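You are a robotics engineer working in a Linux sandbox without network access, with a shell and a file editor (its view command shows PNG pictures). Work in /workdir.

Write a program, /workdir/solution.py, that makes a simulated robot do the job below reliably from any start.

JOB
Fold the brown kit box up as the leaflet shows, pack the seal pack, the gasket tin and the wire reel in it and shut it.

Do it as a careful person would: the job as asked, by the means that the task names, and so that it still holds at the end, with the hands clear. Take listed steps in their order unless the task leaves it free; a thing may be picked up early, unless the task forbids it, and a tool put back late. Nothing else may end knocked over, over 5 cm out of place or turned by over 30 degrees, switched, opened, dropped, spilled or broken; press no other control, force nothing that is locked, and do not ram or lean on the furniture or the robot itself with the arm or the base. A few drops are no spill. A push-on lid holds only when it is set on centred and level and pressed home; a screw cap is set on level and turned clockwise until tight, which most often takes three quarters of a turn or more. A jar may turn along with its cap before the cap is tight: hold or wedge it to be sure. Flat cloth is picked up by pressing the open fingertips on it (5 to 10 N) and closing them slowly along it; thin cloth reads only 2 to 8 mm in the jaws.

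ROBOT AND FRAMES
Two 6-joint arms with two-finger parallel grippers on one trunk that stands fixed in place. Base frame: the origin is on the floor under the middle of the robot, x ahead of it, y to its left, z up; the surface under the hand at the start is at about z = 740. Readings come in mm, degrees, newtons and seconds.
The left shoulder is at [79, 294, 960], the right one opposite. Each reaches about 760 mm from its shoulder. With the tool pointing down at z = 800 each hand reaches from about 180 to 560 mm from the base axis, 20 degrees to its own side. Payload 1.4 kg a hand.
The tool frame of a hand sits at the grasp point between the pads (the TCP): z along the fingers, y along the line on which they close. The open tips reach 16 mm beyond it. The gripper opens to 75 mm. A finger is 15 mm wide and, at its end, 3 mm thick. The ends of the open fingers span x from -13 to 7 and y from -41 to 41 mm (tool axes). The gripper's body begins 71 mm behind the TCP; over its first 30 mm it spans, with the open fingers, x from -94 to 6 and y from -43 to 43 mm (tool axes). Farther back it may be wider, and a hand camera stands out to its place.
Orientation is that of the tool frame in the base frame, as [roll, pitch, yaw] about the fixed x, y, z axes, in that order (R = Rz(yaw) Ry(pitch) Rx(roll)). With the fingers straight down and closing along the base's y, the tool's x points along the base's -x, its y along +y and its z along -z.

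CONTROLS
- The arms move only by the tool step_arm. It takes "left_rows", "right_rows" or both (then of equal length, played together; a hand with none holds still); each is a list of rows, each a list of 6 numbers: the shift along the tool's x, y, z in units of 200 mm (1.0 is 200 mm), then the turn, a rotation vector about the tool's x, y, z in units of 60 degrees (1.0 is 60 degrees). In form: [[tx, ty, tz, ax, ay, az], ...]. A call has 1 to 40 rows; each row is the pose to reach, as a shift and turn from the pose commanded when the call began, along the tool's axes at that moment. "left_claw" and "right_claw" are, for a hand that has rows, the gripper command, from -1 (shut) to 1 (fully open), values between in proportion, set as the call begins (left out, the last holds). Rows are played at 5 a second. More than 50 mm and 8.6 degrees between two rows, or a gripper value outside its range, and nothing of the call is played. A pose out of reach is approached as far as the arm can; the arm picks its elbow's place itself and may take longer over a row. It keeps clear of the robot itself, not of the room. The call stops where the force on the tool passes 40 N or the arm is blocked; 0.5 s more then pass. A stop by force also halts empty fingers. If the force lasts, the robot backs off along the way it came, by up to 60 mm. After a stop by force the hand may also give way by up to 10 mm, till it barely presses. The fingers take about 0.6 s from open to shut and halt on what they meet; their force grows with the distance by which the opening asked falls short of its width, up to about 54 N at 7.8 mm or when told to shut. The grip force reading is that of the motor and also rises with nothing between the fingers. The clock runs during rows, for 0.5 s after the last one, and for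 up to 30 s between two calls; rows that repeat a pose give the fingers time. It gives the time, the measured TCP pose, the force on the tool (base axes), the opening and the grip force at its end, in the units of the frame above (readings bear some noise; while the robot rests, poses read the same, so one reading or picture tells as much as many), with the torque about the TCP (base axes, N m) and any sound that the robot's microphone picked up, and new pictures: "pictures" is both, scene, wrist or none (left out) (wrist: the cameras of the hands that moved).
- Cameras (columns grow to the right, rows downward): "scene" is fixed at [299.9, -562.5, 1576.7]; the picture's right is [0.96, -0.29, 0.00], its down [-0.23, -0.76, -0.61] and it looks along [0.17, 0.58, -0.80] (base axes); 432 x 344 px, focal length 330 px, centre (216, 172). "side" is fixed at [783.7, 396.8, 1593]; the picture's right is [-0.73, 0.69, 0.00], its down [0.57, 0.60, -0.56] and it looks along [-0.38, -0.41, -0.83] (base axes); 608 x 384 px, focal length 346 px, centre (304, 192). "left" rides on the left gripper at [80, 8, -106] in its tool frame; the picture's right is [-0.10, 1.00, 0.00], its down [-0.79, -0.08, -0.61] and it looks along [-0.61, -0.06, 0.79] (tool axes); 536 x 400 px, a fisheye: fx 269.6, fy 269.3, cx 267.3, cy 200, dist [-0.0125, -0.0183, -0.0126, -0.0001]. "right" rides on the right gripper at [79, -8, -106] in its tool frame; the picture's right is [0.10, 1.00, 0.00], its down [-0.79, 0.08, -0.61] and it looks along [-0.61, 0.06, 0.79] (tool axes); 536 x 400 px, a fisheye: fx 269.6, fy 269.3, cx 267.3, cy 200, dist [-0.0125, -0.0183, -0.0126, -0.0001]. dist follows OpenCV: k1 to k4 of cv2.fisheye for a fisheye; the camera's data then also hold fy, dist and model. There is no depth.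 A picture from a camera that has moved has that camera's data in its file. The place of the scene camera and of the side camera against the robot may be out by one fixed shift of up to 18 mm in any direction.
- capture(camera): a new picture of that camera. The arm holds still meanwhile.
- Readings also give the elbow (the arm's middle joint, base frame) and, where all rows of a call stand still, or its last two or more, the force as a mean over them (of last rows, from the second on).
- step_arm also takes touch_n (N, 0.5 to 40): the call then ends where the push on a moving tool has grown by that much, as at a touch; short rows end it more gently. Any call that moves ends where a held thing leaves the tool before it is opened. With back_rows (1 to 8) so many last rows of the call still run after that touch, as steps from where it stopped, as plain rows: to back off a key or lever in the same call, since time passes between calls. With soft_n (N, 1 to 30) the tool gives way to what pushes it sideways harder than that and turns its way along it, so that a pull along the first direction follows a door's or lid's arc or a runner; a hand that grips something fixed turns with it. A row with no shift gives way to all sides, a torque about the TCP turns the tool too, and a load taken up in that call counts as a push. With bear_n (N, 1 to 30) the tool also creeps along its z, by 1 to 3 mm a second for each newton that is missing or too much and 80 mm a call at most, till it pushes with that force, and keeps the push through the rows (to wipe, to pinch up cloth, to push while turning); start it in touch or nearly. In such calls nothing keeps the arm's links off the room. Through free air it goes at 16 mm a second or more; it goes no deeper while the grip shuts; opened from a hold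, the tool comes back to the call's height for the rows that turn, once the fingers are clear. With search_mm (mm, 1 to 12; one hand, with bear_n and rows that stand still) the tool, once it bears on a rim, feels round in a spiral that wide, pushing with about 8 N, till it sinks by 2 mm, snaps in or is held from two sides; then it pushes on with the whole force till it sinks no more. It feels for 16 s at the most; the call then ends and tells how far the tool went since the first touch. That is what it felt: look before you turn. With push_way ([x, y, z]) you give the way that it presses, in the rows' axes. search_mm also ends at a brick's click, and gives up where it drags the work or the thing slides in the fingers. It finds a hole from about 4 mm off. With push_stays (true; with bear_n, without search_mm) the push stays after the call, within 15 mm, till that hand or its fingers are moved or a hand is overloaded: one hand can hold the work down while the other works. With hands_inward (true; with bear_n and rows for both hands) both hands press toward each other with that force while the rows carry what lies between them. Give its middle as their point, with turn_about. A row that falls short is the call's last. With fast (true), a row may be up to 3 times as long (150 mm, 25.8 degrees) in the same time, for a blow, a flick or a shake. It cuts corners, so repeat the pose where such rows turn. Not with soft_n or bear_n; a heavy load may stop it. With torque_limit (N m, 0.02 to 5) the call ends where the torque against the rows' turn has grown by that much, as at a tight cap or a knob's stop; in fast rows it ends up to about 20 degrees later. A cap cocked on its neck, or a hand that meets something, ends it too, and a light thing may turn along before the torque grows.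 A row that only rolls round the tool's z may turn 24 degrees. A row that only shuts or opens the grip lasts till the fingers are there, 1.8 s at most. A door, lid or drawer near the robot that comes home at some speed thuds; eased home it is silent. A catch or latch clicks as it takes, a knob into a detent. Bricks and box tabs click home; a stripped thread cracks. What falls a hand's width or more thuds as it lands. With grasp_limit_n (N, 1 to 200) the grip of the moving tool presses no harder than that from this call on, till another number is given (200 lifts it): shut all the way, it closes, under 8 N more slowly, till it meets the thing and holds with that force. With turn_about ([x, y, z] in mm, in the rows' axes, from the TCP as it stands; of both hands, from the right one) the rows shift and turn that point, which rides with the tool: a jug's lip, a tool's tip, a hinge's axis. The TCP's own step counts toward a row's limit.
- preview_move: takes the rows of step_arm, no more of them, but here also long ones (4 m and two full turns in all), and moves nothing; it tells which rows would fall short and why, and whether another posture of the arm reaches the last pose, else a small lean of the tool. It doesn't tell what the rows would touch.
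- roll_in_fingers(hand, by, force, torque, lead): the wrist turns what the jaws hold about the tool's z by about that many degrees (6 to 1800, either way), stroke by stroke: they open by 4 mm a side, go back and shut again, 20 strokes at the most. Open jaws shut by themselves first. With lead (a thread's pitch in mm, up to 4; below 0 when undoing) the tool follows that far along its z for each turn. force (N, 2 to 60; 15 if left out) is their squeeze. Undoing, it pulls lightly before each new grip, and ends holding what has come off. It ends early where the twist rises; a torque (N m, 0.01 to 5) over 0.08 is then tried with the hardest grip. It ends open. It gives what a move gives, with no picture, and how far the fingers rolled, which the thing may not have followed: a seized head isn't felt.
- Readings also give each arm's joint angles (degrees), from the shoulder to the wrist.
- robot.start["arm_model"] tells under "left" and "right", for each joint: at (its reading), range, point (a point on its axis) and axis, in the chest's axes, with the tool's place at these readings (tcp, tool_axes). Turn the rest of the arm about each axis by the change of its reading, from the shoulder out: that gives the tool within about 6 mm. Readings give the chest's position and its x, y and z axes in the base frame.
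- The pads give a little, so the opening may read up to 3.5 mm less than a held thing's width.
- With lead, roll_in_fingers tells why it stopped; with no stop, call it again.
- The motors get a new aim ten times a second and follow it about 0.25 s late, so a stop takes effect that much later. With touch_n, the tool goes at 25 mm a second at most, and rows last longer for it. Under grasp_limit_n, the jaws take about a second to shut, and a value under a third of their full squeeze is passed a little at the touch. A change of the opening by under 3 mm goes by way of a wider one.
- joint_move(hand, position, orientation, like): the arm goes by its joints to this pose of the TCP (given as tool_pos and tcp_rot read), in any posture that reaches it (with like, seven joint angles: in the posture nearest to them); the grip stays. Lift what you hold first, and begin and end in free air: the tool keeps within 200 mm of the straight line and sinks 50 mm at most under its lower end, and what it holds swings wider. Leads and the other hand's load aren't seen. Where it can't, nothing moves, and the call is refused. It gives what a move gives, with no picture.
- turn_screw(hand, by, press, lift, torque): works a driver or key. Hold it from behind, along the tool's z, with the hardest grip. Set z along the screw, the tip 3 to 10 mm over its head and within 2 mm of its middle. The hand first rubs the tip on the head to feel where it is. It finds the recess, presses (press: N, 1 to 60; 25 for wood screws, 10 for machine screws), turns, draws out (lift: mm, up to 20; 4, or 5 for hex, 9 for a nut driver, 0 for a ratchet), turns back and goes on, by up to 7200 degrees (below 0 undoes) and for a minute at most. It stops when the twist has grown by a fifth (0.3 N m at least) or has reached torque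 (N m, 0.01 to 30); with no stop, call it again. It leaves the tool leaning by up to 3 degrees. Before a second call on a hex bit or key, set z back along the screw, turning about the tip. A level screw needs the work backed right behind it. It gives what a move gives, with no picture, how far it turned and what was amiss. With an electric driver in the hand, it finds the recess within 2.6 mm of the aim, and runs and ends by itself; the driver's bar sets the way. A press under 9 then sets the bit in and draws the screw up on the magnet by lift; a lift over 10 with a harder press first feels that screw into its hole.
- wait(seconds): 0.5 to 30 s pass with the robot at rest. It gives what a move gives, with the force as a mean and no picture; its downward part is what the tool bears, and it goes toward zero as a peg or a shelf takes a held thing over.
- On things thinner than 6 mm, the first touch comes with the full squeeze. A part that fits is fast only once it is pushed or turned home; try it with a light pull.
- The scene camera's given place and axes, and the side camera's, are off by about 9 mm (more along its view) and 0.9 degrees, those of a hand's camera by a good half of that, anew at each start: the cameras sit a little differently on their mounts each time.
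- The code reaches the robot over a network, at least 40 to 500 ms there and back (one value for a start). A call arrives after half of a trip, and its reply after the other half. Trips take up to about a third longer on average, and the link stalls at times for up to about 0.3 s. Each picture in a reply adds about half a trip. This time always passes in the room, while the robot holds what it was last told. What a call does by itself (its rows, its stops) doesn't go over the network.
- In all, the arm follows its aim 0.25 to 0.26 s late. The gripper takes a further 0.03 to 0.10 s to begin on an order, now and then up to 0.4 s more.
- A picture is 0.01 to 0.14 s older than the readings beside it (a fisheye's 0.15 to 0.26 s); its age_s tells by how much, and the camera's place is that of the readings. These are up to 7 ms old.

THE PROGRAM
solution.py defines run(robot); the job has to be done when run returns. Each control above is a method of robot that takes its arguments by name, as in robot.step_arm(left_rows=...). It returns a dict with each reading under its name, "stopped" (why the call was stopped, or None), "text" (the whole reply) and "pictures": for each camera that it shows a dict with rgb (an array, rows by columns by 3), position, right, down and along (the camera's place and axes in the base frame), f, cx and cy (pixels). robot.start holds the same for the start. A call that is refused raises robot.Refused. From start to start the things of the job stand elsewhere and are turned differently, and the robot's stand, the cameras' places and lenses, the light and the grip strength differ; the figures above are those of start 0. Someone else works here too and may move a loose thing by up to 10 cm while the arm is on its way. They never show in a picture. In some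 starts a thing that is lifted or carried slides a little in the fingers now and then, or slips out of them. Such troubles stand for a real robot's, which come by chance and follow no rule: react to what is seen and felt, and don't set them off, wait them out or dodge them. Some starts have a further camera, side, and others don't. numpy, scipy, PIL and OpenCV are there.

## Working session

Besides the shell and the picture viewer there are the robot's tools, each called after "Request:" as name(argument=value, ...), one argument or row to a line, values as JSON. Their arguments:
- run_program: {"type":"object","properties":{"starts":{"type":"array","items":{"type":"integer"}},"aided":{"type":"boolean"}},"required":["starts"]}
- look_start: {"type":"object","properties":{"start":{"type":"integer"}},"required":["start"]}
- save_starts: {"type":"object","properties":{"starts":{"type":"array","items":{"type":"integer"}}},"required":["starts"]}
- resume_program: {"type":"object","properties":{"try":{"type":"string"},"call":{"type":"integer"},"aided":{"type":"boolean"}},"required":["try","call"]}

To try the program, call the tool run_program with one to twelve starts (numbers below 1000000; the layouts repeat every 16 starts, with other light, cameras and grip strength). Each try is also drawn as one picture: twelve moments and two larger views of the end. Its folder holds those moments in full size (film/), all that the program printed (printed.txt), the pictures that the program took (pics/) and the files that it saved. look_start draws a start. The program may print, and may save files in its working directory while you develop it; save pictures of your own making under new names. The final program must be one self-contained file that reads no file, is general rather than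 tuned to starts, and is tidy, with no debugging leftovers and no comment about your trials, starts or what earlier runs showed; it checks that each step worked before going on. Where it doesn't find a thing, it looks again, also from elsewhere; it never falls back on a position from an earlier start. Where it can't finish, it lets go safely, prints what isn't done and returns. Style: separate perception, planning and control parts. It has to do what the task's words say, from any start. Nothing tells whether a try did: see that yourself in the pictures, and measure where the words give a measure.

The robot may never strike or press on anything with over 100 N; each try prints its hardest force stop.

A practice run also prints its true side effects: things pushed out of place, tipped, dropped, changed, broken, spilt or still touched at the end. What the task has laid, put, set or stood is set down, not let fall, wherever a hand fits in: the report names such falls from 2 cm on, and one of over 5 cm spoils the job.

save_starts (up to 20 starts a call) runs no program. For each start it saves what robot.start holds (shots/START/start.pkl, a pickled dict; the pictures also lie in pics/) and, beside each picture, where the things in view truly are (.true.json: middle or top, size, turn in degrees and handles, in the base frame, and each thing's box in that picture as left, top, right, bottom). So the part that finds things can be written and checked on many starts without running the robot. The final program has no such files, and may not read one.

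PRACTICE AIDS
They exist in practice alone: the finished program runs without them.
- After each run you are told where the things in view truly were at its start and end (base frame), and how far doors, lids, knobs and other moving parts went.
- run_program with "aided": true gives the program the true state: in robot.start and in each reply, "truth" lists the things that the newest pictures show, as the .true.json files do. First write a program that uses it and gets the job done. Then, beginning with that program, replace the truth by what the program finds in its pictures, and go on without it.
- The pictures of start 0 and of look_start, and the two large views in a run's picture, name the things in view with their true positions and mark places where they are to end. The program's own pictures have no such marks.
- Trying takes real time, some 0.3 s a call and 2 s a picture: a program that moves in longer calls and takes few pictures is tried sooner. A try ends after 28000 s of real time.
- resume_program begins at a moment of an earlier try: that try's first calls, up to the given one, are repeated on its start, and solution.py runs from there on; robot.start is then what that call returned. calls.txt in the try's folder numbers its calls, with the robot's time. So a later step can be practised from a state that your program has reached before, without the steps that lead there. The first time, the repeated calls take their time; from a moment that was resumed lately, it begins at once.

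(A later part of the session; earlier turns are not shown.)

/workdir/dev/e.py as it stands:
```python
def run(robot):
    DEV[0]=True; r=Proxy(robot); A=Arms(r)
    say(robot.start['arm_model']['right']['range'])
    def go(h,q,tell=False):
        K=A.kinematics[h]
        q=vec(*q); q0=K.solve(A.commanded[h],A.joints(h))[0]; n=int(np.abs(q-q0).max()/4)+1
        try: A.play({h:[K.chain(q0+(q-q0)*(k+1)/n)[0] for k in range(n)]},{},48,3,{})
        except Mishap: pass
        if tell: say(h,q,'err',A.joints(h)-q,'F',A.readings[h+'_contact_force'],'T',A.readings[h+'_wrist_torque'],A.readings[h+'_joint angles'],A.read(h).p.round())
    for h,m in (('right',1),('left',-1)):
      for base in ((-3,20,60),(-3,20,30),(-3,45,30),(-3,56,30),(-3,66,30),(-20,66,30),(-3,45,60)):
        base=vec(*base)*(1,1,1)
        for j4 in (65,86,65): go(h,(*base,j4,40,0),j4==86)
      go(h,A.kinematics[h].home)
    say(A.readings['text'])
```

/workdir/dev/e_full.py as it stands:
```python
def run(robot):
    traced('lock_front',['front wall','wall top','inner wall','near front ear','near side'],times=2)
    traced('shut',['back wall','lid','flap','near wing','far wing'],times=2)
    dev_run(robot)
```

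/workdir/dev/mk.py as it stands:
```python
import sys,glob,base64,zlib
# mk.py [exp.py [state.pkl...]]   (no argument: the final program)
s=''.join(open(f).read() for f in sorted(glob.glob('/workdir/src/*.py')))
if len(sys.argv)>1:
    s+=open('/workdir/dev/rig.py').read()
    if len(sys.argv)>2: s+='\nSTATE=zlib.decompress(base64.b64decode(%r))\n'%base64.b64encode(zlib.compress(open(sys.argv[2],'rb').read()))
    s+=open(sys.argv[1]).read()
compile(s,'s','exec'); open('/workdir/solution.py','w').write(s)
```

```bash
cd /workdir; cat src/80* dev/rig.py dev/lib.py; cat dev/e_flip.py
```

```text
# ---------------------------------------------------------------- control: the job

class Job:
    """The steps of the job in their order. Each is checked by eye, and tried again if it has not worked."""

    def __init__(self, robot):
        self.arms = Arms(robot)
        self.scene = Scene(self.arms)
        self.folder, self.packer = Folder(self.arms, self.scene), Packer(self.arms, self.scene)

    def steps(self):
        return [("find the blank and the items", self.scene.survey), ("make room", self.make_room),
                ("lay the blank ready", self.lay_ready), ("crease the sides", self.crease_sides),
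                ("raise the sides", self.raise_sides), ("fold the ears in", self.fold_ears),
                ("raise the front wall", self.raise_front), ("lock the inner wall", self.lock_front),
                ("raise the back wall", self.raise_back), ("fold the wings", self.fold_wings),
                ("fold the flap", self.fold_flap), ("pack the items", self.pack), ("shut the lid", self.shut)]

    def attempt(self, done, move, expected, attempt=0):
        """Makes a move, which should give the expected angles, and looks at the result."""
        try:
            move(attempt)
        except Mishap:
            self.arms.let_go()
        self.scene.inspect(expected, done)

    def improve(self, done, move, expected, tries):
        """Repeats a move until the box is seen to be done, and tells whether it is."""
        for attempt in range(tries):
            if not done(self.scene.box):
                self.attempt(done, move, expected, attempt)
        return done(self.scene.box)

    def achieve(self, done, move, expected, tries=3):
        if not self.improve(done, move, expected, tries):
            raise Failed(f"it did not work in {tries} tries")

    def handle(self, item, done, targets, height):
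        """Moves an item until it has been set down and is seen to lie well."""
        set_down = True
        for _ in range(5):
            if set_down and done(self.scene.places[item]):
                return
            set_down = False
            with suppress(Mishap):
                self.packer.move(item, targets(), height)
                set_down = True
            self.scene.locate(item)
        if not done(self.scene.places[item]):
            raise Failed(f"the {item.name} could not be moved")

    def make_room(self):
        scene = self.scene
        needed = needed_room(scene.box, work_place(scene.table))
        for item in ITEMS:
            def spots():
                found = parking_spots(item, scene.places, scene.table, needed)
                if not found:
                    raise Failed(f"there is no room for the {item.name}")
                return [Pose(spot, turn(Z, yaw) @ scene.places[item].R) for spot in found[:12:4] for yaw in (0, 40, -40, 90, -90)]
            self.handle(item, lambda place: needed.distance(place.p) > radius_of(item) - 4, spots, 35)

    def drag_to(self, goal):
        def there(box, leeway=1):
            return np.less(np.abs((box["x"] - goal.p[0], box["y"] - goal.p[1], box["yaw"])), leeway * vec(6, 15, 3)).all()
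        self.improve(there, lambda attempt: self.folder.drag(goal), {}, 3)
        if not there(self.scene.box, 2.5):
            raise Failed("the blank does not slide to its place")

    def lay_ready(self):
        self.drag_to(work_place(self.scene.table))
        self.scene.calibrate()

    def crease_sides(self):
        self.achieve(lambda box: flap_height(box) > 14, self.folder.lift_lid, {"back wall": 0, "lid": 11, "flap": 2}, 6)
        self.achieve(lambda box: min(box[side(NEAR)], box[side(FAR)]) > 13, self.folder.crease_sides,
                     {side(NEAR): 22, side(FAR): 22, "lid": 11, "flap": 17, "y": self.scene.box["y"] + 15})

    def raise_sides(self):
        for s in (FAR, NEAR):
            self.achieve(lambda box: box[side(s)] > 75, partial(self.folder.raise_side, s), {side(s): 82})
        if self.scene.box["x"] < 410:
            self.drag_to(table_pose(416, 15, 0))

    def fold_ears(self):
        for t, least, rest in ((FRONT, 72, 85), (BACK, 84, 91)):
            for s in (FAR, NEAR):
                self.achieve(lambda box: box[ear(s, t)] > least, partial(self.folder.fold_ear, s, t), {ear(s, t): rest, side(s): 84})

    def raise_front(self):
        self.achieve(lambda box: box["front wall"] > 4, self.folder.crease_front, {"front wall": 10})
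        self.achieve(lambda box: box["front wall"] > 35, self.folder.raise_front, {"front wall": 52, "wall top": 34, "inner wall": 14})

    def lock_front(self):
        scene, folder = self.scene, self.folder
        locked = {"front wall": 90, "wall top": 80, "inner wall": 99, ear(NEAR, FRONT): 90, ear(FAR, FRONT): 90}
        if not self.improve(lambda box: folder.tabs_home(), folder.lock_front, {**locked, side(NEAR): 89, side(FAR): 89}, 5):
            if scene.box["front wall"] < 83 or scene.box["wall top"] + scene.box["inner wall"] < 155:
                raise Failed("the inner wall does not stay in")
            print("The tabs of the inner wall were not heard to click home.")
        scene.fixed = tuple(locked)
        scene.update(scene.box.changed(locked))

    def raise_back(self):
        self.achieve(lambda box: box["back wall"] + box["lid"] > 40, self.folder.raise_back, {"back wall": 29, "lid": 23, "flap": -2})

    def attitude(self):
        return {name: self.scene.box[name] for name in ("back wall", "lid")}

    def fold_wings(self):
        for s, rest in ((NEAR, 86), (FAR, 80)):
            self.achieve(lambda box: box[wing(s)] > 70, partial(self.folder.fold_wing, s), {wing(s): rest, **self.attitude()})
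        self.attempt(None, partial(self.folder.fold_wing, FAR), {wing(FAR): 86, **self.attitude()})
        for s in (FAR, NEAR):
            self.improve(lambda box: box[wing(s)] > 82, partial(self.folder.fold_wing, s), {wing(s): 86, **self.attitude()}, 2)

    def fold_flap(self):
        self.achieve(lambda box: box["flap"] > 40, self.folder.fold_flap, {"back wall": 6, "lid": 22, "flap": 52})

    def pack(self):
        scene = self.scene
        for item in ITEMS:
            def spots():
                yaws = range(0, 360, 20 if is_round(item) else 180)
                return [scene.box.pose @ Pose((*SPOTS[item], CARD), turn(Z, yaw)) for yaw in yaws]
            self.handle(item, lambda place: is_packed(item, place, scene.box), spots, 72)
        scene.inspect(self.attitude())

    def shut(self):
        self.achieve(lambda box: box["back wall"] + box["lid"] > 166 and box["flap"] > 30, self.folder.shut,
                     {"back wall": 88, "lid": 94, "flap": 85}, 4)


def run(robot):
    job = Job(robot)
    steps = job.steps()
    try:
        while steps:
            steps[0][1]()
            del steps[0]
    except (Failed, Mishap, robot.Refused) as trouble:
        print(f"Not done: {', '.join(name for name, _ in steps)} ({trouble}).")
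        job.arms.let_go()
    with suppress(Mishap, robot.Refused):
        job.arms.travel(dict.fromkeys(HANDS), dict.fromkeys(HANDS, 75))


import pickle, time, base64, io, sys, zlib
np.set_printoptions(precision=1, suppress=True, linewidth=170)
TN={'right side':'near side','left side':'far side','right front ear':'near front ear','left front ear':'far front ear','right back ear':'near back ear','left back ear':'far back ear','front wall':'front wall','wall top':'wall top','inner wall':'inner wall','back wall':'back wall','lid':'lid','lid flap':'flap','right lid wing':'near wing','left lid wing':'far wing'}
AB=dict(zip(TN.values(),'nS fS nFE fFE nBE fBE FW WT IW BW LID FL nW fW'.split()))
def say(*a,**k):
    if DEV[0]:
        with open('dev.txt','a') as f: print(*a,file=f,**k)
    else: print(*a,**k)
DEV=[False]
class _P(pickle.Pickler):
    def persistent_id(s,o):
        if isinstance(o,Proxy): return 'ROBOT'
        return o.__name__ if isinstance(o,(type,type(vec))) and globals().get(o.__name__) is o and o.__module__==Pose.__module__ else None
class _U(pickle.Unpickler):
    def persistent_load(s,p): return s.robot if p=='ROBOT' else globals()[p]
def dumps(o): b=io.BytesIO(); _P(b).dump(o); return b.getvalue()
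def loads(b,robot=None): u=_U(io.BytesIO(b)); u.robot=robot; return u.load()
Item.__module__=Shot.__module__=Sighting.__module__=Pose.__module__
class Proxy:
    """counts calls, keeps truth, prints odd reply lines"""
    def __init__(s,robot,calls=0): s.robot=robot; s.start=robot.start; s.Refused=robot.Refused; s.calls=calls; s.truth={}; s.clock=0; s.note(robot.start)
    def note(s,rep):
        s.clock=rep.get('clock',s.clock)
        for t in rep.get('truth') or []: s.truth[t['name']]=dict(t,call=s.calls)
    def __getattr__(s,control):
        def call(**kw):
            rep=getattr(s.robot,control)(**kw); s.calls+=1; s.note(rep)
            if control!='capture':
                extra=[l[:110] for l in rep['text'].split('\n') if not l.startswith(('left_','right_','chest','clock','left joints','right joints','stops so far','hardest press'))]
                if extra: say('  #',s.calls,extra)
            return rep
        return call
    def box(s,since=0):
        b=s.truth.get('brown kit box')
        if not b: return {}
        v=dict(x=b['centre'][0],y=b['centre'][1],yaw=b['yaw']%360-180)
        v.update({n:s.truth['brown kit box '+k]['now'] for k,n in TN.items() if s.truth.get('brown kit box '+k,{'call':-1})['call']>=since})
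        return v
LOG=[]
_shoot=Eyes.shoot
def shoot(s,hand):
    shot=_shoot(s,hand); r=s.arms.robot
    LOG.append(dict(call=r.calls,shot=shot,truth=dict(r.truth),box=r.box(),pose=s.arms.kinematics[hand].camera_pose(shot.posture),white=s.white[hand],tint=s.card_tint[hand],tool=s.arms.tool(hand))); return shot
Eyes.shoot=shoot
_cal=calibrate
def calibrate(k,g):
    r=_cal(k,g); say('calib',[len(x) for x in g],'misfit %.2f'%r[2]); return r
def dump(): open('log.pkl','wb').write(dumps(LOG))
def xyy(b): return vec(b['x'],b['y'],b['yaw'])

INS=[]; FITS=[]
_ins=Scene.inspect; _fit=Fit.__init__
def fit_init(s,*a,**k): _fit(s,*a,**k); FITS.append(s)
Fit.__init__=fit_init
def inspect(s,expected=None,done=None):
    r=s.arms.robot; n=len(LOG); before=s.box; c=r.calls; FITS.clear()
    try: _ins(s,expected,done)
    finally:
        T=r.box(c); q=[f.quality for f in FITS if f.box is s.box]
        INS.append(dict(shots=list(range(n,len(LOG))),before=before,expected=expected or {},fixed=s.fixed,box=s.box,truth=r.box()))
        show=[k for k in Box.NAMES[3:] if k in (expected or {}) or k in T and abs(T[k]-s.box[k])>3.5]
        say(f'[{r.calls}] t{r.clock:.0f} n{len(LOG)-n} q%.2f'%(q[0] if q else -max(f.quality for f in FITS)),'at %.0f,%.0f,%.1f'%tuple(xyy(s.box)),
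            'err %.1f,%.1f,%.1f'%tuple(xyy(s.box)-xyy(r.box())) if T else '',' '.join(f"{AB[k]}={s.box[k]:.0f}/{T.get(k,np.nan):.0f}" for k in show))
Scene.inspect=inspect
_loc=Scene.locate
def locate(s,item):
    n=len(LOG); c=_loc(s,item); t=s.arms.robot.truth.get(item.name)
    say(f'[{s.arms.robot.calls}] n{len(LOG)-n}',item.name,s.places[item].p[:2],'true',t and vec(*t['centre'])); return c
Scene.locate=locate
_mi=Mishap.__init__
def mi(s,*a):
    _mi(s,*a); f=sys._getframe(1); ch=[]
    while f and len(ch)<4: ch.append(f'{f.f_code.co_name}:{f.f_lineno}'); f=f.f_back
    say('  MISHAP',a,ch)
Mishap.__init__=mi
def dump(): open('log.pkl','wb').write(dumps(LOG)); open('ins.pkl','wb').write(dumps(INS))
def dev_run(robot,last=99,hook=None):
    import traceback
    DEV[0]=True; r=Proxy(robot); k=0; t0=time.time()
    if 'STATE' in globals():
        job,k,r.calls,r.truth=loads(STATE,r)
        for o,d in DEFAULTS(job):
            for n,v in d.items(): vars(o).setdefault(n,v)
    else: job=Job(r)
    try:
        JOB[:]=job,k
        if hook: hook(job)
        for k,(name,step) in list(enumerate(job.steps()))[k:last+1]:
            JOB[:]=job,k; save(f'state_{k}'); say(f'== {k} {name} call {r.calls} real {time.time()-t0:.0f}'); step()
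        else: k+=1; JOB[:]=job,k; save(f'state_{k}')
    except Exception as e:
        say(traceback.format_exc()[-900:] if not isinstance(e,Failed) else ('FAILED',e))
    say(f'== end {k} call {r.calls} clock {r.clock:.0f} real {time.time()-t0:.0f}'); print('reached',k); dump()
_anchor=Arms.anchor
def anchor(s,h):
    g=s.read(h).gap(s.commanded[h]); _anchor(s,h); say('  anchor',h,vec(*g),vec(*s.read(h).gap(s.commanded[h])),h in s.adrift)
Arms.anchor=anchor
_travel=Arms.travel
def travel(s,goals,*a,**k):
    _travel(s,goals,*a,**k)
    for h in goals:
        g=s.read(h).gap(s.commanded[h])
        if g[0]>8 or g[1]>4: say('  GAP',s.robot.calls,h,vec(*g))
Arms.travel=travel
TR=[]
def trace(job,names,cam='scene',split=False):
    A=job.arms; r=A.robot; orig=A.follow; first=[]
    def snap(tag):
        c=r.calls; pic=r.capture(camera=cam)['pictures'][cam]['rgb']; T=r.box(c+1); TR.append(pic); B=job.scene.box.pose.inverse()
        if not first: first.append(xyy(r.box()))
        say(f'  T{len(TR)-1} [{c}] {tag}',' '.join(f"{AB[n]}{T[n]:.0f}" for n in names if n in T),'d',xyy(r.box())-first[0],'z%.0f'%(r.truth['brown kit box']['centre'][2]-741),
            *([JOB[0].folder.on_lid()[1:].round()] if "lid" in names else []),*[f"{h[0].upper()} {B(A.tool(h)(TIP)).round()} w{A.opening(h):.0f} F{np.round(A.readings[h+'_contact_force'])}" for h in HANDS if B(A.tool(h)(TIP))[2]<160])
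        open('trace.pkl','wb').write(dumps(TR))
    def follow(paths,openings=None,step=30,hold=0,**o):
        n=max(len(p) for p in paths.values()); tag=sys._getframe(1).f_code.co_name
        if tag in ('travel','withdraw','pin','unpin'): return orig(paths,openings,step,hold,**o)
        for k in range(n if split and n else 1):
            try: orig({h:p[k:k+1] for h,p in paths.items()} if split else paths,openings,step,hold if not split or k>=n-1 else 0,**o)
            finally: snap(tag)
    A.follow=follow
_ins2=Scene.inspect
def inspect2(s,*a,**k):
    _ins2(s,*a,**k)
    if JOB: save(f'at_{s.arms.robot.calls}')
def save(name):
    A=JOB[0].arms; r=A.robot; f=vars(A).pop('follow',None); open(name+'.pkl','wb').write(dumps((*JOB,r.calls,r.truth)))
    if f: A.follow=f
Scene.inspect=inspect2; JOB=[]
def DEFAULTS(job): return []
def traced(method,names,cam='scene',split=False,times=1):
    f=getattr(Folder,method); n=[0]
    def g(s,*a):
        n[0]+=1
        if n[0]<=times: trace(JOB[0],names,cam,split)
        try: return f(s,*a)
        finally: vars(s.arms).pop('follow',None)
    setattr(Folder,method,g)
import glob
for f in sorted(glob.glob('/workdir/src/*.py'))+['/workdir/dev/rig.py']: exec(compile(open(f).read(),f,'exec'))
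def start(i): return pickle.load(open(f'/workdir/shots/{i}/start.pkl','rb'))
KIN={h:Kinematics(start(12),h) for h in HANDS}; BOX=table_pose(430,20,0)
RT=Router(KIN)
def arm(h,T,w,B,q=None):
    k=KIN[h]; P=Push(B@T,B.R@T.force,T.point); q=k.joints_for(P,q); qc=q+k.strain(q,P); sp=hand_spheres(w)
    return q,RT.body(h,q,sp),RT.body(h,qc,sp)
def apart(L,R,B=BOX,wl=0,wr=0):
    a=arm('left',L,wl,B); b=arm('right',R,wr,B); return round(RT.apart(a[1],b[1])),round(RT.apart(a[2],b[2]))
def room(h,T,w,B,ang=None,fingers=False):
    q,b,bc=arm(h,T,w,B); RT.blocks=[]
    if ang is not None: RT.avoid(Box(dict(ang,x=B.p[0],y=B.p[1],yaw=to_rotvec(B.R)[2])),None,{})
    sp=hand_spheres(w); keep=np.r_[(sp[:,2]<-50)|fingers,np.ones(10,bool)]
    stand=(distance_to_block(bc[0],*RT.STAND)-bc[1]).min()
    return round(RT.room((b[0][keep],b[1][keep]))),round(stand),round((B@T).gap(KIN[h].chain(q)[0])[1])
import json
def truth(i):
    T={}
    for f in glob.glob(f'/workdir/shots/{i}/**/*.true.json',recursive=True):
        d=json.load(open(f)); d=d if isinstance(d,list) else d['things']
        for t in d: T[t['name']]=t
    return T
def show(ims,cols,name='a'):
    from PIL import Image
    ims=[Image.fromarray(np.clip(i if i.ndim==3 else np.dstack([i]*3),0,255).astype(np.uint8)) for i in ims]
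    W=max(i.width for i in ims); H=max(i.height for i in ims); M=Image.new('RGB',(W*cols,H*((len(ims)+cols-1)//cols)))
    for k,im in enumerate(ims): M.paste(im,(k%cols*W,k//cols*H))
    M.save(f'/workdir/v/{name}.png')
def log(run): return pickle.load(open(glob.glob(f'/workdir/runs/{run}_*/log.pkl')[0],'rb'))
def draw(cam,box,eye=None,reach=3):
    im=np.clip(cam.rgb,0,255).astype(np.uint8).copy(); c=Contour(cam,box,eye or cam.pose); o=c.offsets(cam,reach)
    for p,a,k in zip(c.pixels,c.contrast!=0,o):
        cv2.circle(im,(int(round(p[0]*4)),int(round(p[1]*4))),4,((0,80,255) if a else (0,200,0)) if abs(k)<1.6 else (255,0,0),-1,cv2.LINE_AA,2)
    return im
def cardim(cam): return np.dstack([(cam.card+1)*127]*2+[np.where(cam.clear>0,(cam.card+1)*127,120)])
def rd(run,name='log'): return loads(open(f'/workdir/runs/{run}/{name}.pkl','rb').read())
def cam_of(e,eyes=None):
    if eyes: return eyes.develop(e['shot'])
    c=Camera(e['shot'].picture,e['pose'],e['white'],e['tint']); ce,ra=e['shot'].robot; k=np.linalg.norm(ce-c.pose.p,axis=1)>ra+25; c.robot=ce[k],ra[k]; return c
def true_to_mine(run):
    eyes=rd(run,'state_b'); L=rd(run); e,b,m=_cal(eyes.arms.kinematics,eyes.groups); return eyes,L,b.pose@Box(L[-1]['box']).pose.inverse()
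def ins_cams(run,cache={}):
    if run not in cache: cache[run]=rd(run),rd(run,'ins')
    L,I=cache[run]; return [(i,[cam_of(L[k]) for k in i['shots']],L[i['shots'][-1]]['call']) for i in I]
def run(robot):
    steps=Job.steps
    def experiment(job):
        A=job.arms; S=job.scene; r=A.robot; out=[]
        def flip(hand,p,h0,h1,w):
            m=1 if hand=='left' else -1
            def at(lean,z): return hand_pose(Pose(p),(0,0,z),turn(X,m*lean)@-Z,turn(X,m*lean)@(m*Y),(0,0,6))
            a=-42
            A.travel({hand:at(a,h0/2+60),other_hand(hand):None},{hand:75})
            A.follow({hand:[at(a,h0/2+2)]},step=12,hold=2); A.follow({hand:[at(a,h0/2+2)]},{hand:0},hold=5,grasp_limit_n=40)
            say('grip',A.opening(hand))
            A.follow({hand:[at(a,45),at(0,45),at(a+80,45),at(a+80,h1/2+2)]},step=10,hold=2)
            A.follow({hand:[at(a+80,h1/2+2)]},{hand:75},hold=3,grasp_limit_n=200); A.follow({hand:[at(a+80,110)]},step=15)
        def look(item,p,tag):
            hand=hand_for(Pose(p)); n=len(LOG)
            for d in ((0,0,0),(50,-40*np.sign(p[1]),0)): S.eyes.tour([{hand:item_view(Pose(p+d)),other_hand(hand):None}])
            S.eyes.tour([{hand:survey_views()[0][hand]}])
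            out.append((item.name,tag,p,list(range(n,len(LOG))),r.truth[item.name])); say(out[-1])
            open('out.pkl','wb').write(dumps((out,S)))
        for item in ITEMS:
          try:
            p=S.places[item].p; hand=hand_for(S.places[item]); long=int(S.box['y']*10)%2
            if not is_round(item):
                job.packer.move(item,[table_pose(p[0],p[1],y) for y in ((0,180) if long else (90,-90))],20); p=S.places[item].p
            look(item,p,'up')
            h=item.width if is_round(item) or long else item.length
            flip(hand,p,item.height,h,0); look(item,p,'side')
            flip(hand,p,h,item.height,0); look(item,p,'down')
          except Mishap: A.let_go()
    Job.steps=lambda s: steps(s)[:3]+[('exp',lambda: experiment(s))]
    dev_run(robot)
```

```bash
cd /workdir; cp dev/e_full.py dev/e.py; python3 dev/mk.py dev/e.py; cat src/52* src/70*
```

```text
class Pin:
    """Shut fingers that press a flat panel onto the table."""

    def __init__(self, hand, u, v, along, camera_side=-X, force=18, floor=CARD):
        self.hand, self.other = hand, other_hand(hand)
        self.place, self.along, self.camera_side, self.force = vec(u, v, floor), along, camera_side, force

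    def over(self, frame, height):
        return hand_pose(frame, self.place + height * Z, self.along, self.camera_side)

    def pressing(self, frame, along_u=0, along_v=0):
        return Push(self.over(frame, 0), frame.R @ (along_u, along_v, -self.force))


def jaw(offset):
    """The tip of one finger, this far from the middle of the jaws."""
    return vec(3, offset, 16)


def astride(box, v, z, tilt, offset=0, force=None, lean=0.1, u=0):
    """Jaws that close along v, tilted to point towards the front, with one tip at v, z."""
    return hand_pose(box.pose, (u, v, z), (lean, sin(tilt), -cos(tilt)), -X, jaw(offset), force and (0, *force))


def on_panel(box, name, angles, place, along, camera_side, point=TIP):
    """A hand that rides with a panel; it is described on the flat blank."""
    return hand_pose(box.pose @ panel_pose(name, angles), place, along, camera_side, point)


def backed_off(pose, distance):
    return pose @ Pose((0, 0, -distance))


def flap_height(box):
    return box.panels["flap"]((0, -323.5, 0))[2] - TABLE_Z


def lid_lift(box, angle, push):
    """A fingertip that pushes on the edge of the flap, so that friction carries it up with the finger."""
    radius = 242 - angle ** 2 / 200
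    force = (push * cos(angle) + sin(angle), cos(angle) - push * sin(angle))
    return astride(box, -81.5 - radius * cos(angle), radius * sin(angle), 10, -38, force)


def lid_handle(box, angle, push=0, lift=0, bend=0):
    """A pinch on the flap of the raised lid."""
    up, tip = vec(0, -cos(angle), sin(angle)), vec(0, -cos(angle + bend), sin(angle + bend))
    return hand_pose(box.pose, vec(-20, -130.5, 1.5) + 153 * up + 14 * tip, 0.1 * X - tip, -X,
                     force=lift * np.cross(up, X) - push * up)


def lid_lever(box, s, angle, lean, push=0):
    """The pinch on the upright lid while it rolls the blank about the crease of one side."""
    crease = vec(s * 86.5, 0, 1.5)
    arm = turn(Y, s * angle) @ (vec(-20, -130.5, 168.5) - crease)
    return hand_pose(box.pose, crease + arm, (sin(lean), 0, -cos(lean)), -X, force=s * push * np.cross(Y, unit(arm) * (1, 0, 1)))


class SideSweep:
    """One finger of the left hand that lifts a side and pushes it over."""

    OPENING = 50

    def __init__(self, box, s):
        self.box, self.s = box, s
        self.along = vec(0.1 if s == FAR else 0.15, -0.6, -1)

    def finger(self, place, force=None):
        camera_side = (-0.1 if self.s == FAR else 0, 0.6, 0)
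        return hand_pose(self.box.pose, place, self.along, camera_side, (6, self.s * self.OPENING / 2, 16), force)

    def axes(self, angle):
        """The directions in which the side folds on, in which it rises, and of its crease."""
        return np.column_stack([(-self.s * sin(angle), 0, cos(angle)), (self.s * cos(angle), 0, sin(angle)), Y])

    def on_side(self, angle, offset):
        return vec(self.s * 86.5, 35, 1.5) + self.axes(angle) @ offset

    def outside(self, u, v, z):
        return self.finger((self.s * u, v, z))

    def lifting(self, angle):
        force = (-self.s * np.interp(angle, (22, 45, 90), (6, 4, 3)), 0, np.interp(angle, (22, 60, 90), (1.5, 1, 0)))
        return self.finger(self.on_side(angle, (-1.5, 49, 0)) + 14 * unit(self.along), force)

    def folding(self, angle, gap=0):
        return self.finger(self.on_side(angle, (-2 - gap, 37, -7))), self.box.pose.R @ self.axes(angle)


def ear_grip(box, s, t, angle):
    """A pinch from above on an ear of an upright side."""
    reach, camera_side, leans = (44, t, (0.35, 0.3, 0.15)) if s == FAR else (27, -t, (0.1, -0.05, -0.1))
    return on_panel(box, ear(s, t), {side(s): 86, ear(s, t): angle}, (s * 108.5, t * (78.2 + reach), 1.5),
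                    (-s, -t * np.interp(angle, (0, 90, 140), leans), 0), camera_side * Y)


def tipping_grip(box, angle, lift=0):
    """A pinch on the near side while it tips the box about the crease of the front wall."""
    crease, R = vec(0, 81.5, 1.5), turn(X, -angle)
    return hand_pose(box.pose, crease + R @ (vec(-89, -35, 28) - crease), turn(X, -0.2 * angle) @ (0.1, 0.2, -1), -Y,
                     force=lift * R @ Z)


def front_lift(box, angle, push):
    """A fingertip behind the inner wall while the front wall rises."""
    v, z = 81.5 + 86 * cos(angle) + 2 * sin(angle), 1.5 + 86 * sin(angle) - 2 * cos(angle)
    return astride(box, v, z, -np.interp(angle, (60, 90), (40, 20)), 25, (-push * sin(angle), push * cos(angle)))


def front_fold(box, angle):
    """The same fingertip while it bends the inner wall over the upright front wall, and the axes of its push."""
    out, onward = vec(0, cos(angle), sin(angle)), vec(0, -sin(angle), cos(angle))
    _, v, z = vec(0, 81.5, 50.4) + 38 * out - 3 * onward
    return astride(box, v, z, -20, 25), box.pose.R @ np.column_stack([onward, out, X])


def on_front(box, v, z, tilt=0, offset=0, force=None):
    """The left hand at the front wall, off its middle, which leaves room for the right one."""
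    return astride(box, v, z, tilt, offset, force, u=32)


def wall_roll(box):
    """The opening and the path with which the inner finger rolls the inner wall down. The outer one ends behind the front wall."""
    wall = box["front wall"]
    if wall + box["wall top"] + box["inner wall"] < 135:
        return 52, [on_front(box, v, z, tilt, -26, force) for v, z, tilt, force in
                    ((132, 80, -28, None), (108, 84, -28, (-1, 0)), (80, 88, -26, (-1.5, 0)), (52, 82, -22, (-2, -1)),
                     (41, 68, -14, (-2, -4)), (37, 53, -6, (-0.5, -5)), (36, 40, 0, (0, -5)), (38, 26, 0, (1, -5)))]
    behind = 92 + 44 * cos(wall)
    return 46, [on_front(box, v, z, tilt, 23, force) for v, z, tilt, force in
                ((behind + 6, 75, -45, None), (behind, 32, -45, None), (84.5, 32, -45, (-3, 0)), (84.5, 34, -30, (-2.5, -3)),
                 (84.5, 31, -16, (-1, -4.5)), (84.5, 27, 0, (0, -5)))]


def over_front(box, v, z, press=0, tilt=64):
    """Shut fingers that reach over the front wall from inside. They are rolled so that their lowest edge is about level."""
    along = vec(0.15, sin(tilt), -cos(tilt))
    return hand_pose(box.pose, (-48, v, z), along, turn(unit(along), 30) @ -X, force=-press * Z)


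def flap_grip(box, wall, lid, flap, u):
    """A pinch on the flap at these angles of the back wall, the lid and the flap."""
    return on_panel(box, "flap", {"back wall": wall, "lid": lid, "flap": flap}, (u, -298, 1.5), (0.1, 1, 0), -X)


def wing_grip(box, s, angle, flipped=False):
    """A pinch on a wing from its front end. Flipped, the hand is turned over, which suits the end of the far wing's fold."""
    lean, camera_side = (40, s) if flipped else (10 if s == NEAR else np.interp(angle, (0, 30, 75), (-14, -8, 10)), -s)
    return on_panel(box, wing(s), {**box.values, wing(s): angle}, (s * (110 if flipped else 112), -245 if flipped else -248, 1.5),
                    (-s * sin(lean), cos(lean), 0), camera_side * X)


def under_lid(box, v, z, force=None, lean=0.15):
    """The right hand behind the box, as flat as the table lets it lie."""
    return astride(box, v, z, 70, 0, force, lean)


LID_OPENING = 72


def lid_press(box, slope, force, v=-80):
    """Open jaws with one fingertip on the back wall and the other on the lid, which rises at this slope."""
    tilt = slope + math.degrees(math.asin((1.5 + 16.4 * cos(slope)) / (LID_OPENING + 3)))
    pose = astride(box, v, 34, tilt, -LID_OPENING / 2, lean=0.15 * cos(tilt) + 0.05)
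    return Push(pose, box.pose.R @ (0, *force), jaw(LID_OPENING / 2))


def flap_guide(box, v, force=None):
    """Shut fingers just above the front wall, tilted so that the face which meets the flap is upright."""
    return astride(box, v, 66, -17, -3, force)


# ---------------------------------------------------------------- control: folding

class Folder:
    """The two-handed moves that fold the box. One hand pins it to the table while the other works a crease."""

    def __init__(self, arms, scene):
        self.arms, self.scene = arms, scene

    @property
    def box(self):
        return self.scene.box

    def pin(self, pin, start=None, opening=0):
        """Presses the pin down, and brings the other hand to a pose if one is given."""
        frame, goals, openings = self.box.pose, {}, {}
        if start is not None:
            goals, openings = {pin.other: start}, {pin.other: opening}
        self.arms.travel({pin.hand: pin.over(frame, 25), **goals}, {pin.hand: 0, **openings})
        self.arms.follow({pin.hand: [pin.over(frame, 0), pin.pressing(frame)]}, step=10)

    def lifting_off(self, pin):
        """A path that takes the load off a pin where it has come to rest, and then lifts it."""
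        contact = pin.over(self.box.pose, 0)
        contact = contact.shifted((self.arms.tool(pin.hand)(TIP) - contact(TIP)) * (1, 1, 0))
        return [contact, contact.shifted(12 * Z), contact.shifted(45 * Z)]

    def unpin(self, pin):
        self.arms.follow({pin.hand: self.lifting_off(pin)}, step=14)

    @contextmanager
    def pinned(self, pin, start, opening):
        self.pin(pin, start, opening)
        try:
            yield pin.other
        except Mishap:
            self.arms.withdraw(pin.other)
        self.unpin(pin)

    def pinch(self, hand, pose, opening=0):
        self.arms.follow({hand: [pose]}, step=15)
        self.arms.follow({hand: [pose]}, {hand: opening}, hold=4)
        if self.arms.opening(hand) < 0.5 * opening + 1.1:
            raise Mishap("the pinch missed")

    def squeeze(self, pin, pose, opening, **options):
        """Closes the jaws on card that gives way. The robot may take that for a slip, and slacken both hands."""
        for _ in range(3):
            with suppress(Slipped):
                return self.arms.follow({pin.other: [pose], pin.hand: [pin.pressing(self.box.pose)]}, {pin.other: opening}, **options)

    def release(self, hand, pose, opening=30, distance=50):
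        self.arms.follow({hand: [pose]}, {hand: opening}, hold=1)
        self.arms.follow({hand: [backed_off(pose, distance)]})

    def drag(self, goal):
        """Slides the box over the table under two fingertips."""
        pins = Pin("left", 0, 120, (0.1, -0.4, -1), Y, 6), Pin("right", 0, -105, (0.1, 0.4, -1), -Y, 6)
        start = self.box.pose
        self.arms.travel({pin.hand: pin.over(start, 25) for pin in pins}, dict.fromkeys(HANDS, 0))
        self.arms.follow({pin.hand: [pin.over(start, 0), pin.pressing(start)] for pin in pins}, step=10, hold=1)
        aims = {pin: goal(start.inverse()(self.arms.tool(pin.hand)(TIP))) for pin in pins}
        frames = [start.towards(goal, share) for share in np.linspace(0, 1, 2 + int(np.dot(start.gap(goal), (1 / 40, 1 / 8))))]
        paths = {}
        for pin in pins:
            way = goal(pin.place) - start(pin.place)
            friction = 1.9 * way / max(np.linalg.norm(way), 8)
            paths[pin.hand] = [pin.pressing(frame, *(friction @ frame.R)[:2]) for frame in frames]
        for _ in range(4):
            self.arms.follow(paths, step=12, hold=1)
            lags = {pin.hand: (aim - self.arms.tool(pin.hand)(TIP)) * (1, 1, 0) for pin, aim in aims.items()}
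            paths = {hand: [Push(path[-1].shifted(lags[hand].clip(-10, 10)), path[-1].force)] for hand, path in paths.items()}
            if np.abs(list(lags.values())).max() < 3:
                break
        self.scene.update(self.box.changed({"x": goal.p[0], "y": goal.p[1], "yaw": 0}))
        self.arms.follow({pin.hand: self.lifting_off(pin) for pin in pins}, step=14)

    def lift_lid(self, attempt):
        """Creases the lid, so that the flap stays off the table."""
        box, arms, push = self.box, self.arms, 7 + attempt % 3
        pin = Pin("left", 0, -10, (0.08, -0.33, -1), Y)
        with self.pinned(pin, astride(box, -333, 20, 10, -38), 75) as hand:
            arms.follow({hand: [astride(box, -330, 0, 10, -38), astride(box, -329, 0, 10, -38, (0, -3))]}, step=6, hold=1)
            arms.follow({hand: [astride(box, -324, 0, 10, -38, (push, -3))], pin.hand: [pin.pressing(box.pose, 0, -0.4 * push)]},
                        step=8, hold=1)
            arms.follow({hand: [lid_lift(box, 3, push)]}, step=5)
            for angles in ((8,), (14, 20), (28, 36, 40)):
                path = [lid_lift(box, angle, np.interp(angle, (28, 36, 40), (push, 5, 4.5))) for angle in angles]
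                arms.follow({hand: path}, step=10)
                if arms.tool(hand).gap(path[-1])[0] > 30:
                    raise Mishap("the finger slipped off the flap")
            arms.follow({hand: [lid_lift(box, 30, 3), astride(box, -345, 70, 30, -38)], pin.hand: [pin.pressing(box.pose)]}, step=25)

    def crease_sides(self, attempt):
        """Takes the lid as a lever and rolls the blank against each side in turn, so that these stay off the table."""
        box, arms, hand = self.box, self.arms, "right"
        pin = Pin("left", 0, 5, (0.08, -0.45, -1), Y)
        self.pin(pin, astride(box, -340, 30, 45, -38), 75)
        arms.follow({hand: [astride(box, v, z, 45, -38) for v, z in ((-335, 6), (-305, 6), (-290, 50))] + [lid_handle(box, 57)]},
                    step=20)
        self.pinch(hand, lid_handle(box, 57), 1.5)
        arms.follow({hand: [lid_handle(box, angle, 3, 1) for angle in (65, 75, 90)]}, step=25)
        self.unpin(pin)
        for s, lean, top in ((FAR, 14, 48), (NEAR, 38, np.interp(box["x"], (390, 405), (42, 48)))):
            pin = Pin("left", s * 110, 15, (0.1, -0.55, -1), Y)
            self.pin(pin)
            arms.follow({hand: [lid_lever(box, s, angle, lean, 2.5) for angle in np.linspace(8, top, 6)]}, step=15)
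            arms.wait(4)
            arms.follow({hand: [lid_lever(box, s, 36, lean), lid_lever(box, s, 24, lean, -1)]})
            self.unpin(pin)
            arms.follow({hand: [lid_lever(box, s, 12, lean + 12 * s), lid_lever(box, s, 0, lean + 24 * s)]})
        pin = Pin("left", 0, 20, (0.08, -0.5, -1), Y, 14)
        self.pin(pin)
        arms.follow({hand: [lid_handle(box, angle, bend=max(0, 50 - angle)) for angle in (75, 60, 45, 30, 15, 5, -2)]})
        arms.wait(2)
        self.release(hand, lid_handle(box, 12, bend=30), 40)
        self.unpin(pin)

    def raise_side(self, s, attempt):
        box, arms, sweep = self.box, self.arms, SideSweep(self.box, s)
        pin = Pin("right", -55 if s == FAR else 20, -22, (0.1, 0.72, -1), force=20)
        with self.pinned(pin, sweep.outside(142, 27, 45), sweep.OPENING) as hand:
            arms.follow({hand: [sweep.outside(142, 27, 5)]}, step=10, hold=1)
            arms.follow({hand: [sweep.lifting(22)], pin.hand: [pin.pressing(box.pose, 2 * s)]}, step=8)
            arms.follow({hand: [sweep.lifting(angle) for angle in (30, 40, 52, 65, 78, 90)]}, step=8)
            arms.steer(hand, [sweep.folding(angle) for angle in (95, 105, 115, 125, 135, 142)], vec(4, 0, 0), 7.5)
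            arms.wait(6)
            arms.follow({hand: [sweep.folding(angle, 4)[0] for angle in (130, 110)] +
                               [sweep.outside(100, 35, 45), sweep.outside(100, 55, 80)]}, step=20)

    def fold_ear(self, s, t, attempt):
        box, arms = self.box, self.arms
        pin = Pin("right" if t == FRONT else "left", 0, -t * 102, (0.1, t * 0.5, -1), force=14)
        now, top = max(box[ear(s, t)], 0 if s == FAR else 14), 150 if t == FRONT else 157
        with self.pinned(pin, ear_grip(box, s, t, now).shifted(45 * Z), 45 if now < 45 else 30) as hand:
            self.pinch(hand, ear_grip(box, s, t, now))
            arms.follow({hand: [ear_grip(box, s, t, angle) for angle in np.linspace(now, top, 8)[1:]]}, step=13)
            arms.wait(5 if t == FRONT else 8)
            arms.follow({hand: [ear_grip(box, s, t, angle) for angle in (120, 100, 88)]}, step=20)
            self.release(hand, ear_grip(box, s, t, 88))

    def crease_front(self, attempt):
        """Tips the box against its pinned front wall, so that this stays off the table."""
        box, arms = self.box, self.arms
        with self.pinned(Pin("left", 0, 110, (0.08, -0.6, -1)), tipping_grip(box, 0).shifted(45 * Z), 40) as hand:
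            self.pinch(hand, tipping_grip(box, 0), 1.5)
            arms.follow({hand: [tipping_grip(box, angle, 1.5) for angle in (5, 12, 20, 28, 35, 42)]}, step=12)
            arms.wait(4)
            arms.follow({hand: [tipping_grip(box, 24), tipping_grip(box, 12), tipping_grip(box, 0, -2)]}, step=15)
            self.release(hand, tipping_grip(box, 0), 40)

    def raise_front(self, attempt):
        box, arms = self.box, self.arms
        with self.pinned(Pin("right", -20, -25, (0.1, 0.6, -1), force=20), astride(box, 200, 40, -30, 25), 50) as hand:
            arms.follow({hand: [astride(box, 198, 3, -35, 25)]}, step=6, hold=1)
            arms.follow({hand: [astride(box, 172, 3, -40, 25, (-1, 0))] +
                               [front_lift(box, *stop) for stop in ((20, 1.5), (45, 1.5), (70, 1.8), (88, 2))]}, step=12)
            arms.steer(hand, [front_fold(box, angle) for angle in (110, 130, 150, 170, 190)], vec(3.5, 0, 0), 7)
            arms.wait(4)
            arms.follow({hand: [front_fold(box, angle)[0] for angle in (160, 130, 100)] +
                               [astride(box, 135, 100, -20, 25), astride(box, 150, 130, -20, 25)]}, step=20)

    def lock_front(self, attempt):
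        """Rolls the inner wall in and holds it to the front wall, while the other hand presses its tabs home."""
        box, arms, pin = self.box, self.arms, Pin("right", 0, -35, (0.1, 0.62, -1), force=20)
        opening, path = wall_roll(box)
        with self.pinned(pin, path[0], opening) as hand:
            arms.follow({hand: path[1:]}, step=8, hold=1)
            for squeeze, press, hold in ((20, 4, 7), (200, 1.5, 3), (8, 0, 3)):
                self.squeeze(pin, on_front(box, 78, 19, force=(0, -press)), 0, step=5, hold=hold, grasp_limit_n=squeeze)
            if arms.opening(hand) > 11:
                raise Mishap("the inner wall does not lie against the front wall")
        if arms.opening(hand) <= 11:
            self.press_tabs()
            arms.follow({hand: [on_front(box, 78, 19)]}, {hand: 46}, hold=2, grasp_limit_n=200)
            arms.follow({hand: [on_front(box, 78, 80)]})

    def press_tabs(self):
        box, arms = self.box, self.arms
        way_in = [over_front(box, 10, 72, tilt=52), over_front(box, 55, 74), over_front(box, 88, 70), over_front(box, 88, 60)]
        arms.follow({"right": way_in}, step=20)
        for press, slide in ((8, 5), (12, 10), (15, 15)):
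            if not self.tabs_home():
                arms.follow({"right": [over_front(box, 88, 57, press)], "left": [on_front(box, 78, 18, force=(0, -slide))]},
                            step=10, hold=3)
        arms.follow({"right": way_in[::-1], "left": [on_front(box, 78, 18)]}, step=20)

    def tabs_home(self):
        return self.arms.clicks >= 2

    INSIDE_PIN = Pin("left", 0, 30, (0.08, -0.45, -1), force=16)

    def raise_back(self, attempt):
        box, arms = self.box, self.arms
        grip = flap_grip(box, box["back wall"], box["lid"] + 3, box["flap"] + 8, -20)
        with self.pinned(self.INSIDE_PIN, backed_off(grip, 45), 40) as hand:
            self.pinch(hand, grip, 1.5)
            arms.follow({hand: [flap_grip(box, wall, 14, flap, -20) for wall, flap in
                                ((15, 20), (30, 10), (45, 5), (60, 0), (75, 0), (90, -8))]}, step=20)
            arms.wait(4)
            arms.follow({hand: [flap_grip(box, wall, 14, 0, -20) for wall in (70, 55, 45)]}, step=20)
            self.release(hand, flap_grip(box, 45, 14, 0, -20), 40, 60)

    def fold_wing(self, s, attempt):
        """Pinches a wing and folds it as far over as the hand can turn."""
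        box, arms = self.box, self.arms
        flipped = s == FAR and box[wing(s)] > 60
        now, top = max(box[wing(s)], 0 if s == FAR else 25), 145 if s == FAR and not flipped else 158
        grip = partial(wing_grip, box, s, flipped=flipped)
        entry = grip((now + box[wing(s)]) / 2)
        with self.pinned(self.INSIDE_PIN, backed_off(entry, 70), 45 if now < 60 else 36) as hand:
            arms.follow({hand: [entry]}, step=15)
            self.pinch(hand, grip(now))
            arms.follow({hand: [grip(angle) for angle in np.linspace(now, top, 8)[1:]]}, step=13)
            arms.wait(8)
            arms.follow({hand: [grip(angle) for angle in (125, 108, 94)]}, step=20)
            self.release(hand, grip(92), 30, 70)

    def fold_flap(self, attempt):
        """Folds the flap only so far that it will press against the front wall and hold the lid shut."""
        box, arms = self.box, self.arms
        wall, lid = box["back wall"], box["lid"]
        grip = flap_grip(box, wall, lid, box["flap"], -44)
        with self.pinned(self.INSIDE_PIN, backed_off(grip, 50), 45) as hand:
            self.pinch(hand, grip)
            stops = ((wall, lid, max(25, box["flap"])), (10, 16, 55), (8, 14, 80), (8, 14, 115), (8, 14, 85), (10, 18, 60))
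            arms.follow({hand: [flap_grip(box, *stop, -44) for stop in stops]}, step=20)
            self.release(hand, flap_grip(box, 10, 18, 60, -44))

    def shut(self, attempt):
        """The right hand stands the back wall up and lowers the lid; the left backs the box, then guides the flap in."""
        box, arms = self.box, self.arms
        backstop = Pin("left", 0, 87, (0.08, -0.55, -1), force=14, floor=0)
        arms.travel({"left": backstop.over(box.pose, 25).shifted(box.pose.R @ (12 * Y)),
                     "right": under_lid(box, -350, 55, lean=0.3)}, dict.fromkeys(HANDS, 0))
        arms.follow({"left": [backstop.over(box.pose, 0), backstop.pressing(box.pose)]}, step=10)
        self.stand_back_wall()
        self.lower_lid()
        origin = self.on_lid()[1] - 4
        arms.follow({"left": [backstop.over(box.pose, 0), backstop.over(box.pose, 10).shifted(box.pose.R @ (20 * Y)),
                              flap_guide(box, 125)]}, step=25, hold=1)
        self.tuck_flap(origin)

    def stand_back_wall(self):
        """A finger lifts the lid close to its crease, so that the back wall follows. Then the other one takes the wall over."""
        box, arms, hand = self.box, self.arms, "right"
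        arms.follow({hand: [under_lid(box, -295, 36, lean=0.25), under_lid(box, -235, 36), under_lid(box, -186, 82)]}, step=18)
        arms.follow({hand: [under_lid(box, -147, 32, (1, 0)), under_lid(box, -134, 52, (1.5, 1.2))]}, step=8)
        for opening, v, z, force in ((26, -120, 53, (1.7, 1)), (50, -101, 53, (2, 0.5)), (50, -72, 54, (4.5, -1)),
                                     (61, -70, 61, (4.5, -1.5)), (LID_OPENING, -68, 68, (4.5, -1.5))):
            arms.follow({hand: [under_lid(box, v, z, force)]}, {hand: opening}, step=8)
        _, v, z = box.pose.inverse()(arms.tool(hand)(jaw(-LID_OPENING / 2)))
        if v < -92 or z > 44:
            arms.wait(4)
            raise Mishap("the finger does not hold the back wall upright")

    def on_lid(self):
        """Where the upper fingertip of the right hand is in the box frame."""
        return self.box.pose.inverse()(self.arms.tool("right")(jaw(LID_OPENING / 2)))

    def lower_lid(self):
        """Lowers the lid until the wings are inside, and lets the creases set."""
        box, arms = self.box, self.arms
        arms.follow({"right": [lid_press(box, slope, (4, -press)) for slope, press in ((48, 1.5), (36, 2.5), (24, 3))]}, step=8, hold=2)
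        if self.on_lid()[2] > 86:
            raise Mishap("the lid does not come down")
        arms.wait(5)
        arms.follow({"right": [lid_press(box, 23, (1, -2))]}, step=8, hold=1)

    def tuck_flap(self, origin):
        """The left hand folds the flap and holds it clear of the front wall until the right has pressed the lid down.

        The box slides meanwhile; the right fingertip on the lid tells by how far, counted from its origin.
        """
        box, arms = self.box, self.arms

        def guide(v, force):
            return flap_guide(box, v + np.clip(self.on_lid()[1] - origin, 0, 25), force)

        for v, push in ((80, 2.5), (60, 3)):
            arms.follow({"left": [guide(v, (-push, 0))], "right": [lid_press(box, 22, (push - 0.5, -2.5))]}, step=6)
        for press, push in ((6, 3), (9, 3), (12, 3), (15, 3), (18, 2.4), (21, 1.8)):
            arms.follow({"left": [guide(61, (-push, 2))], "right": [lid_press(box, 14, (2.5, -press))]}, step=5, hold=1)
            if self.on_lid()[2] < 60:
                break
        else:
            raise Mishap("the flap does not go in")
        arms.follow({"left": [guide(76, (0, 1)).shifted(5 * Z), guide(100, None).shifted(25 * Z)],
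                     "right": [lid_press(box, 4, (1, -10))]}, step=12)
        arms.follow({"right": [lid_press(box, 0, (0, -9))]}, step=6, hold=3)
        arms.follow({"right": [lid_press(box, 0, (0, 0), v).shifted(z * Z) for v, z in ((-80, 0), (-86, 30), (-120, 90))]}, step=12)
```

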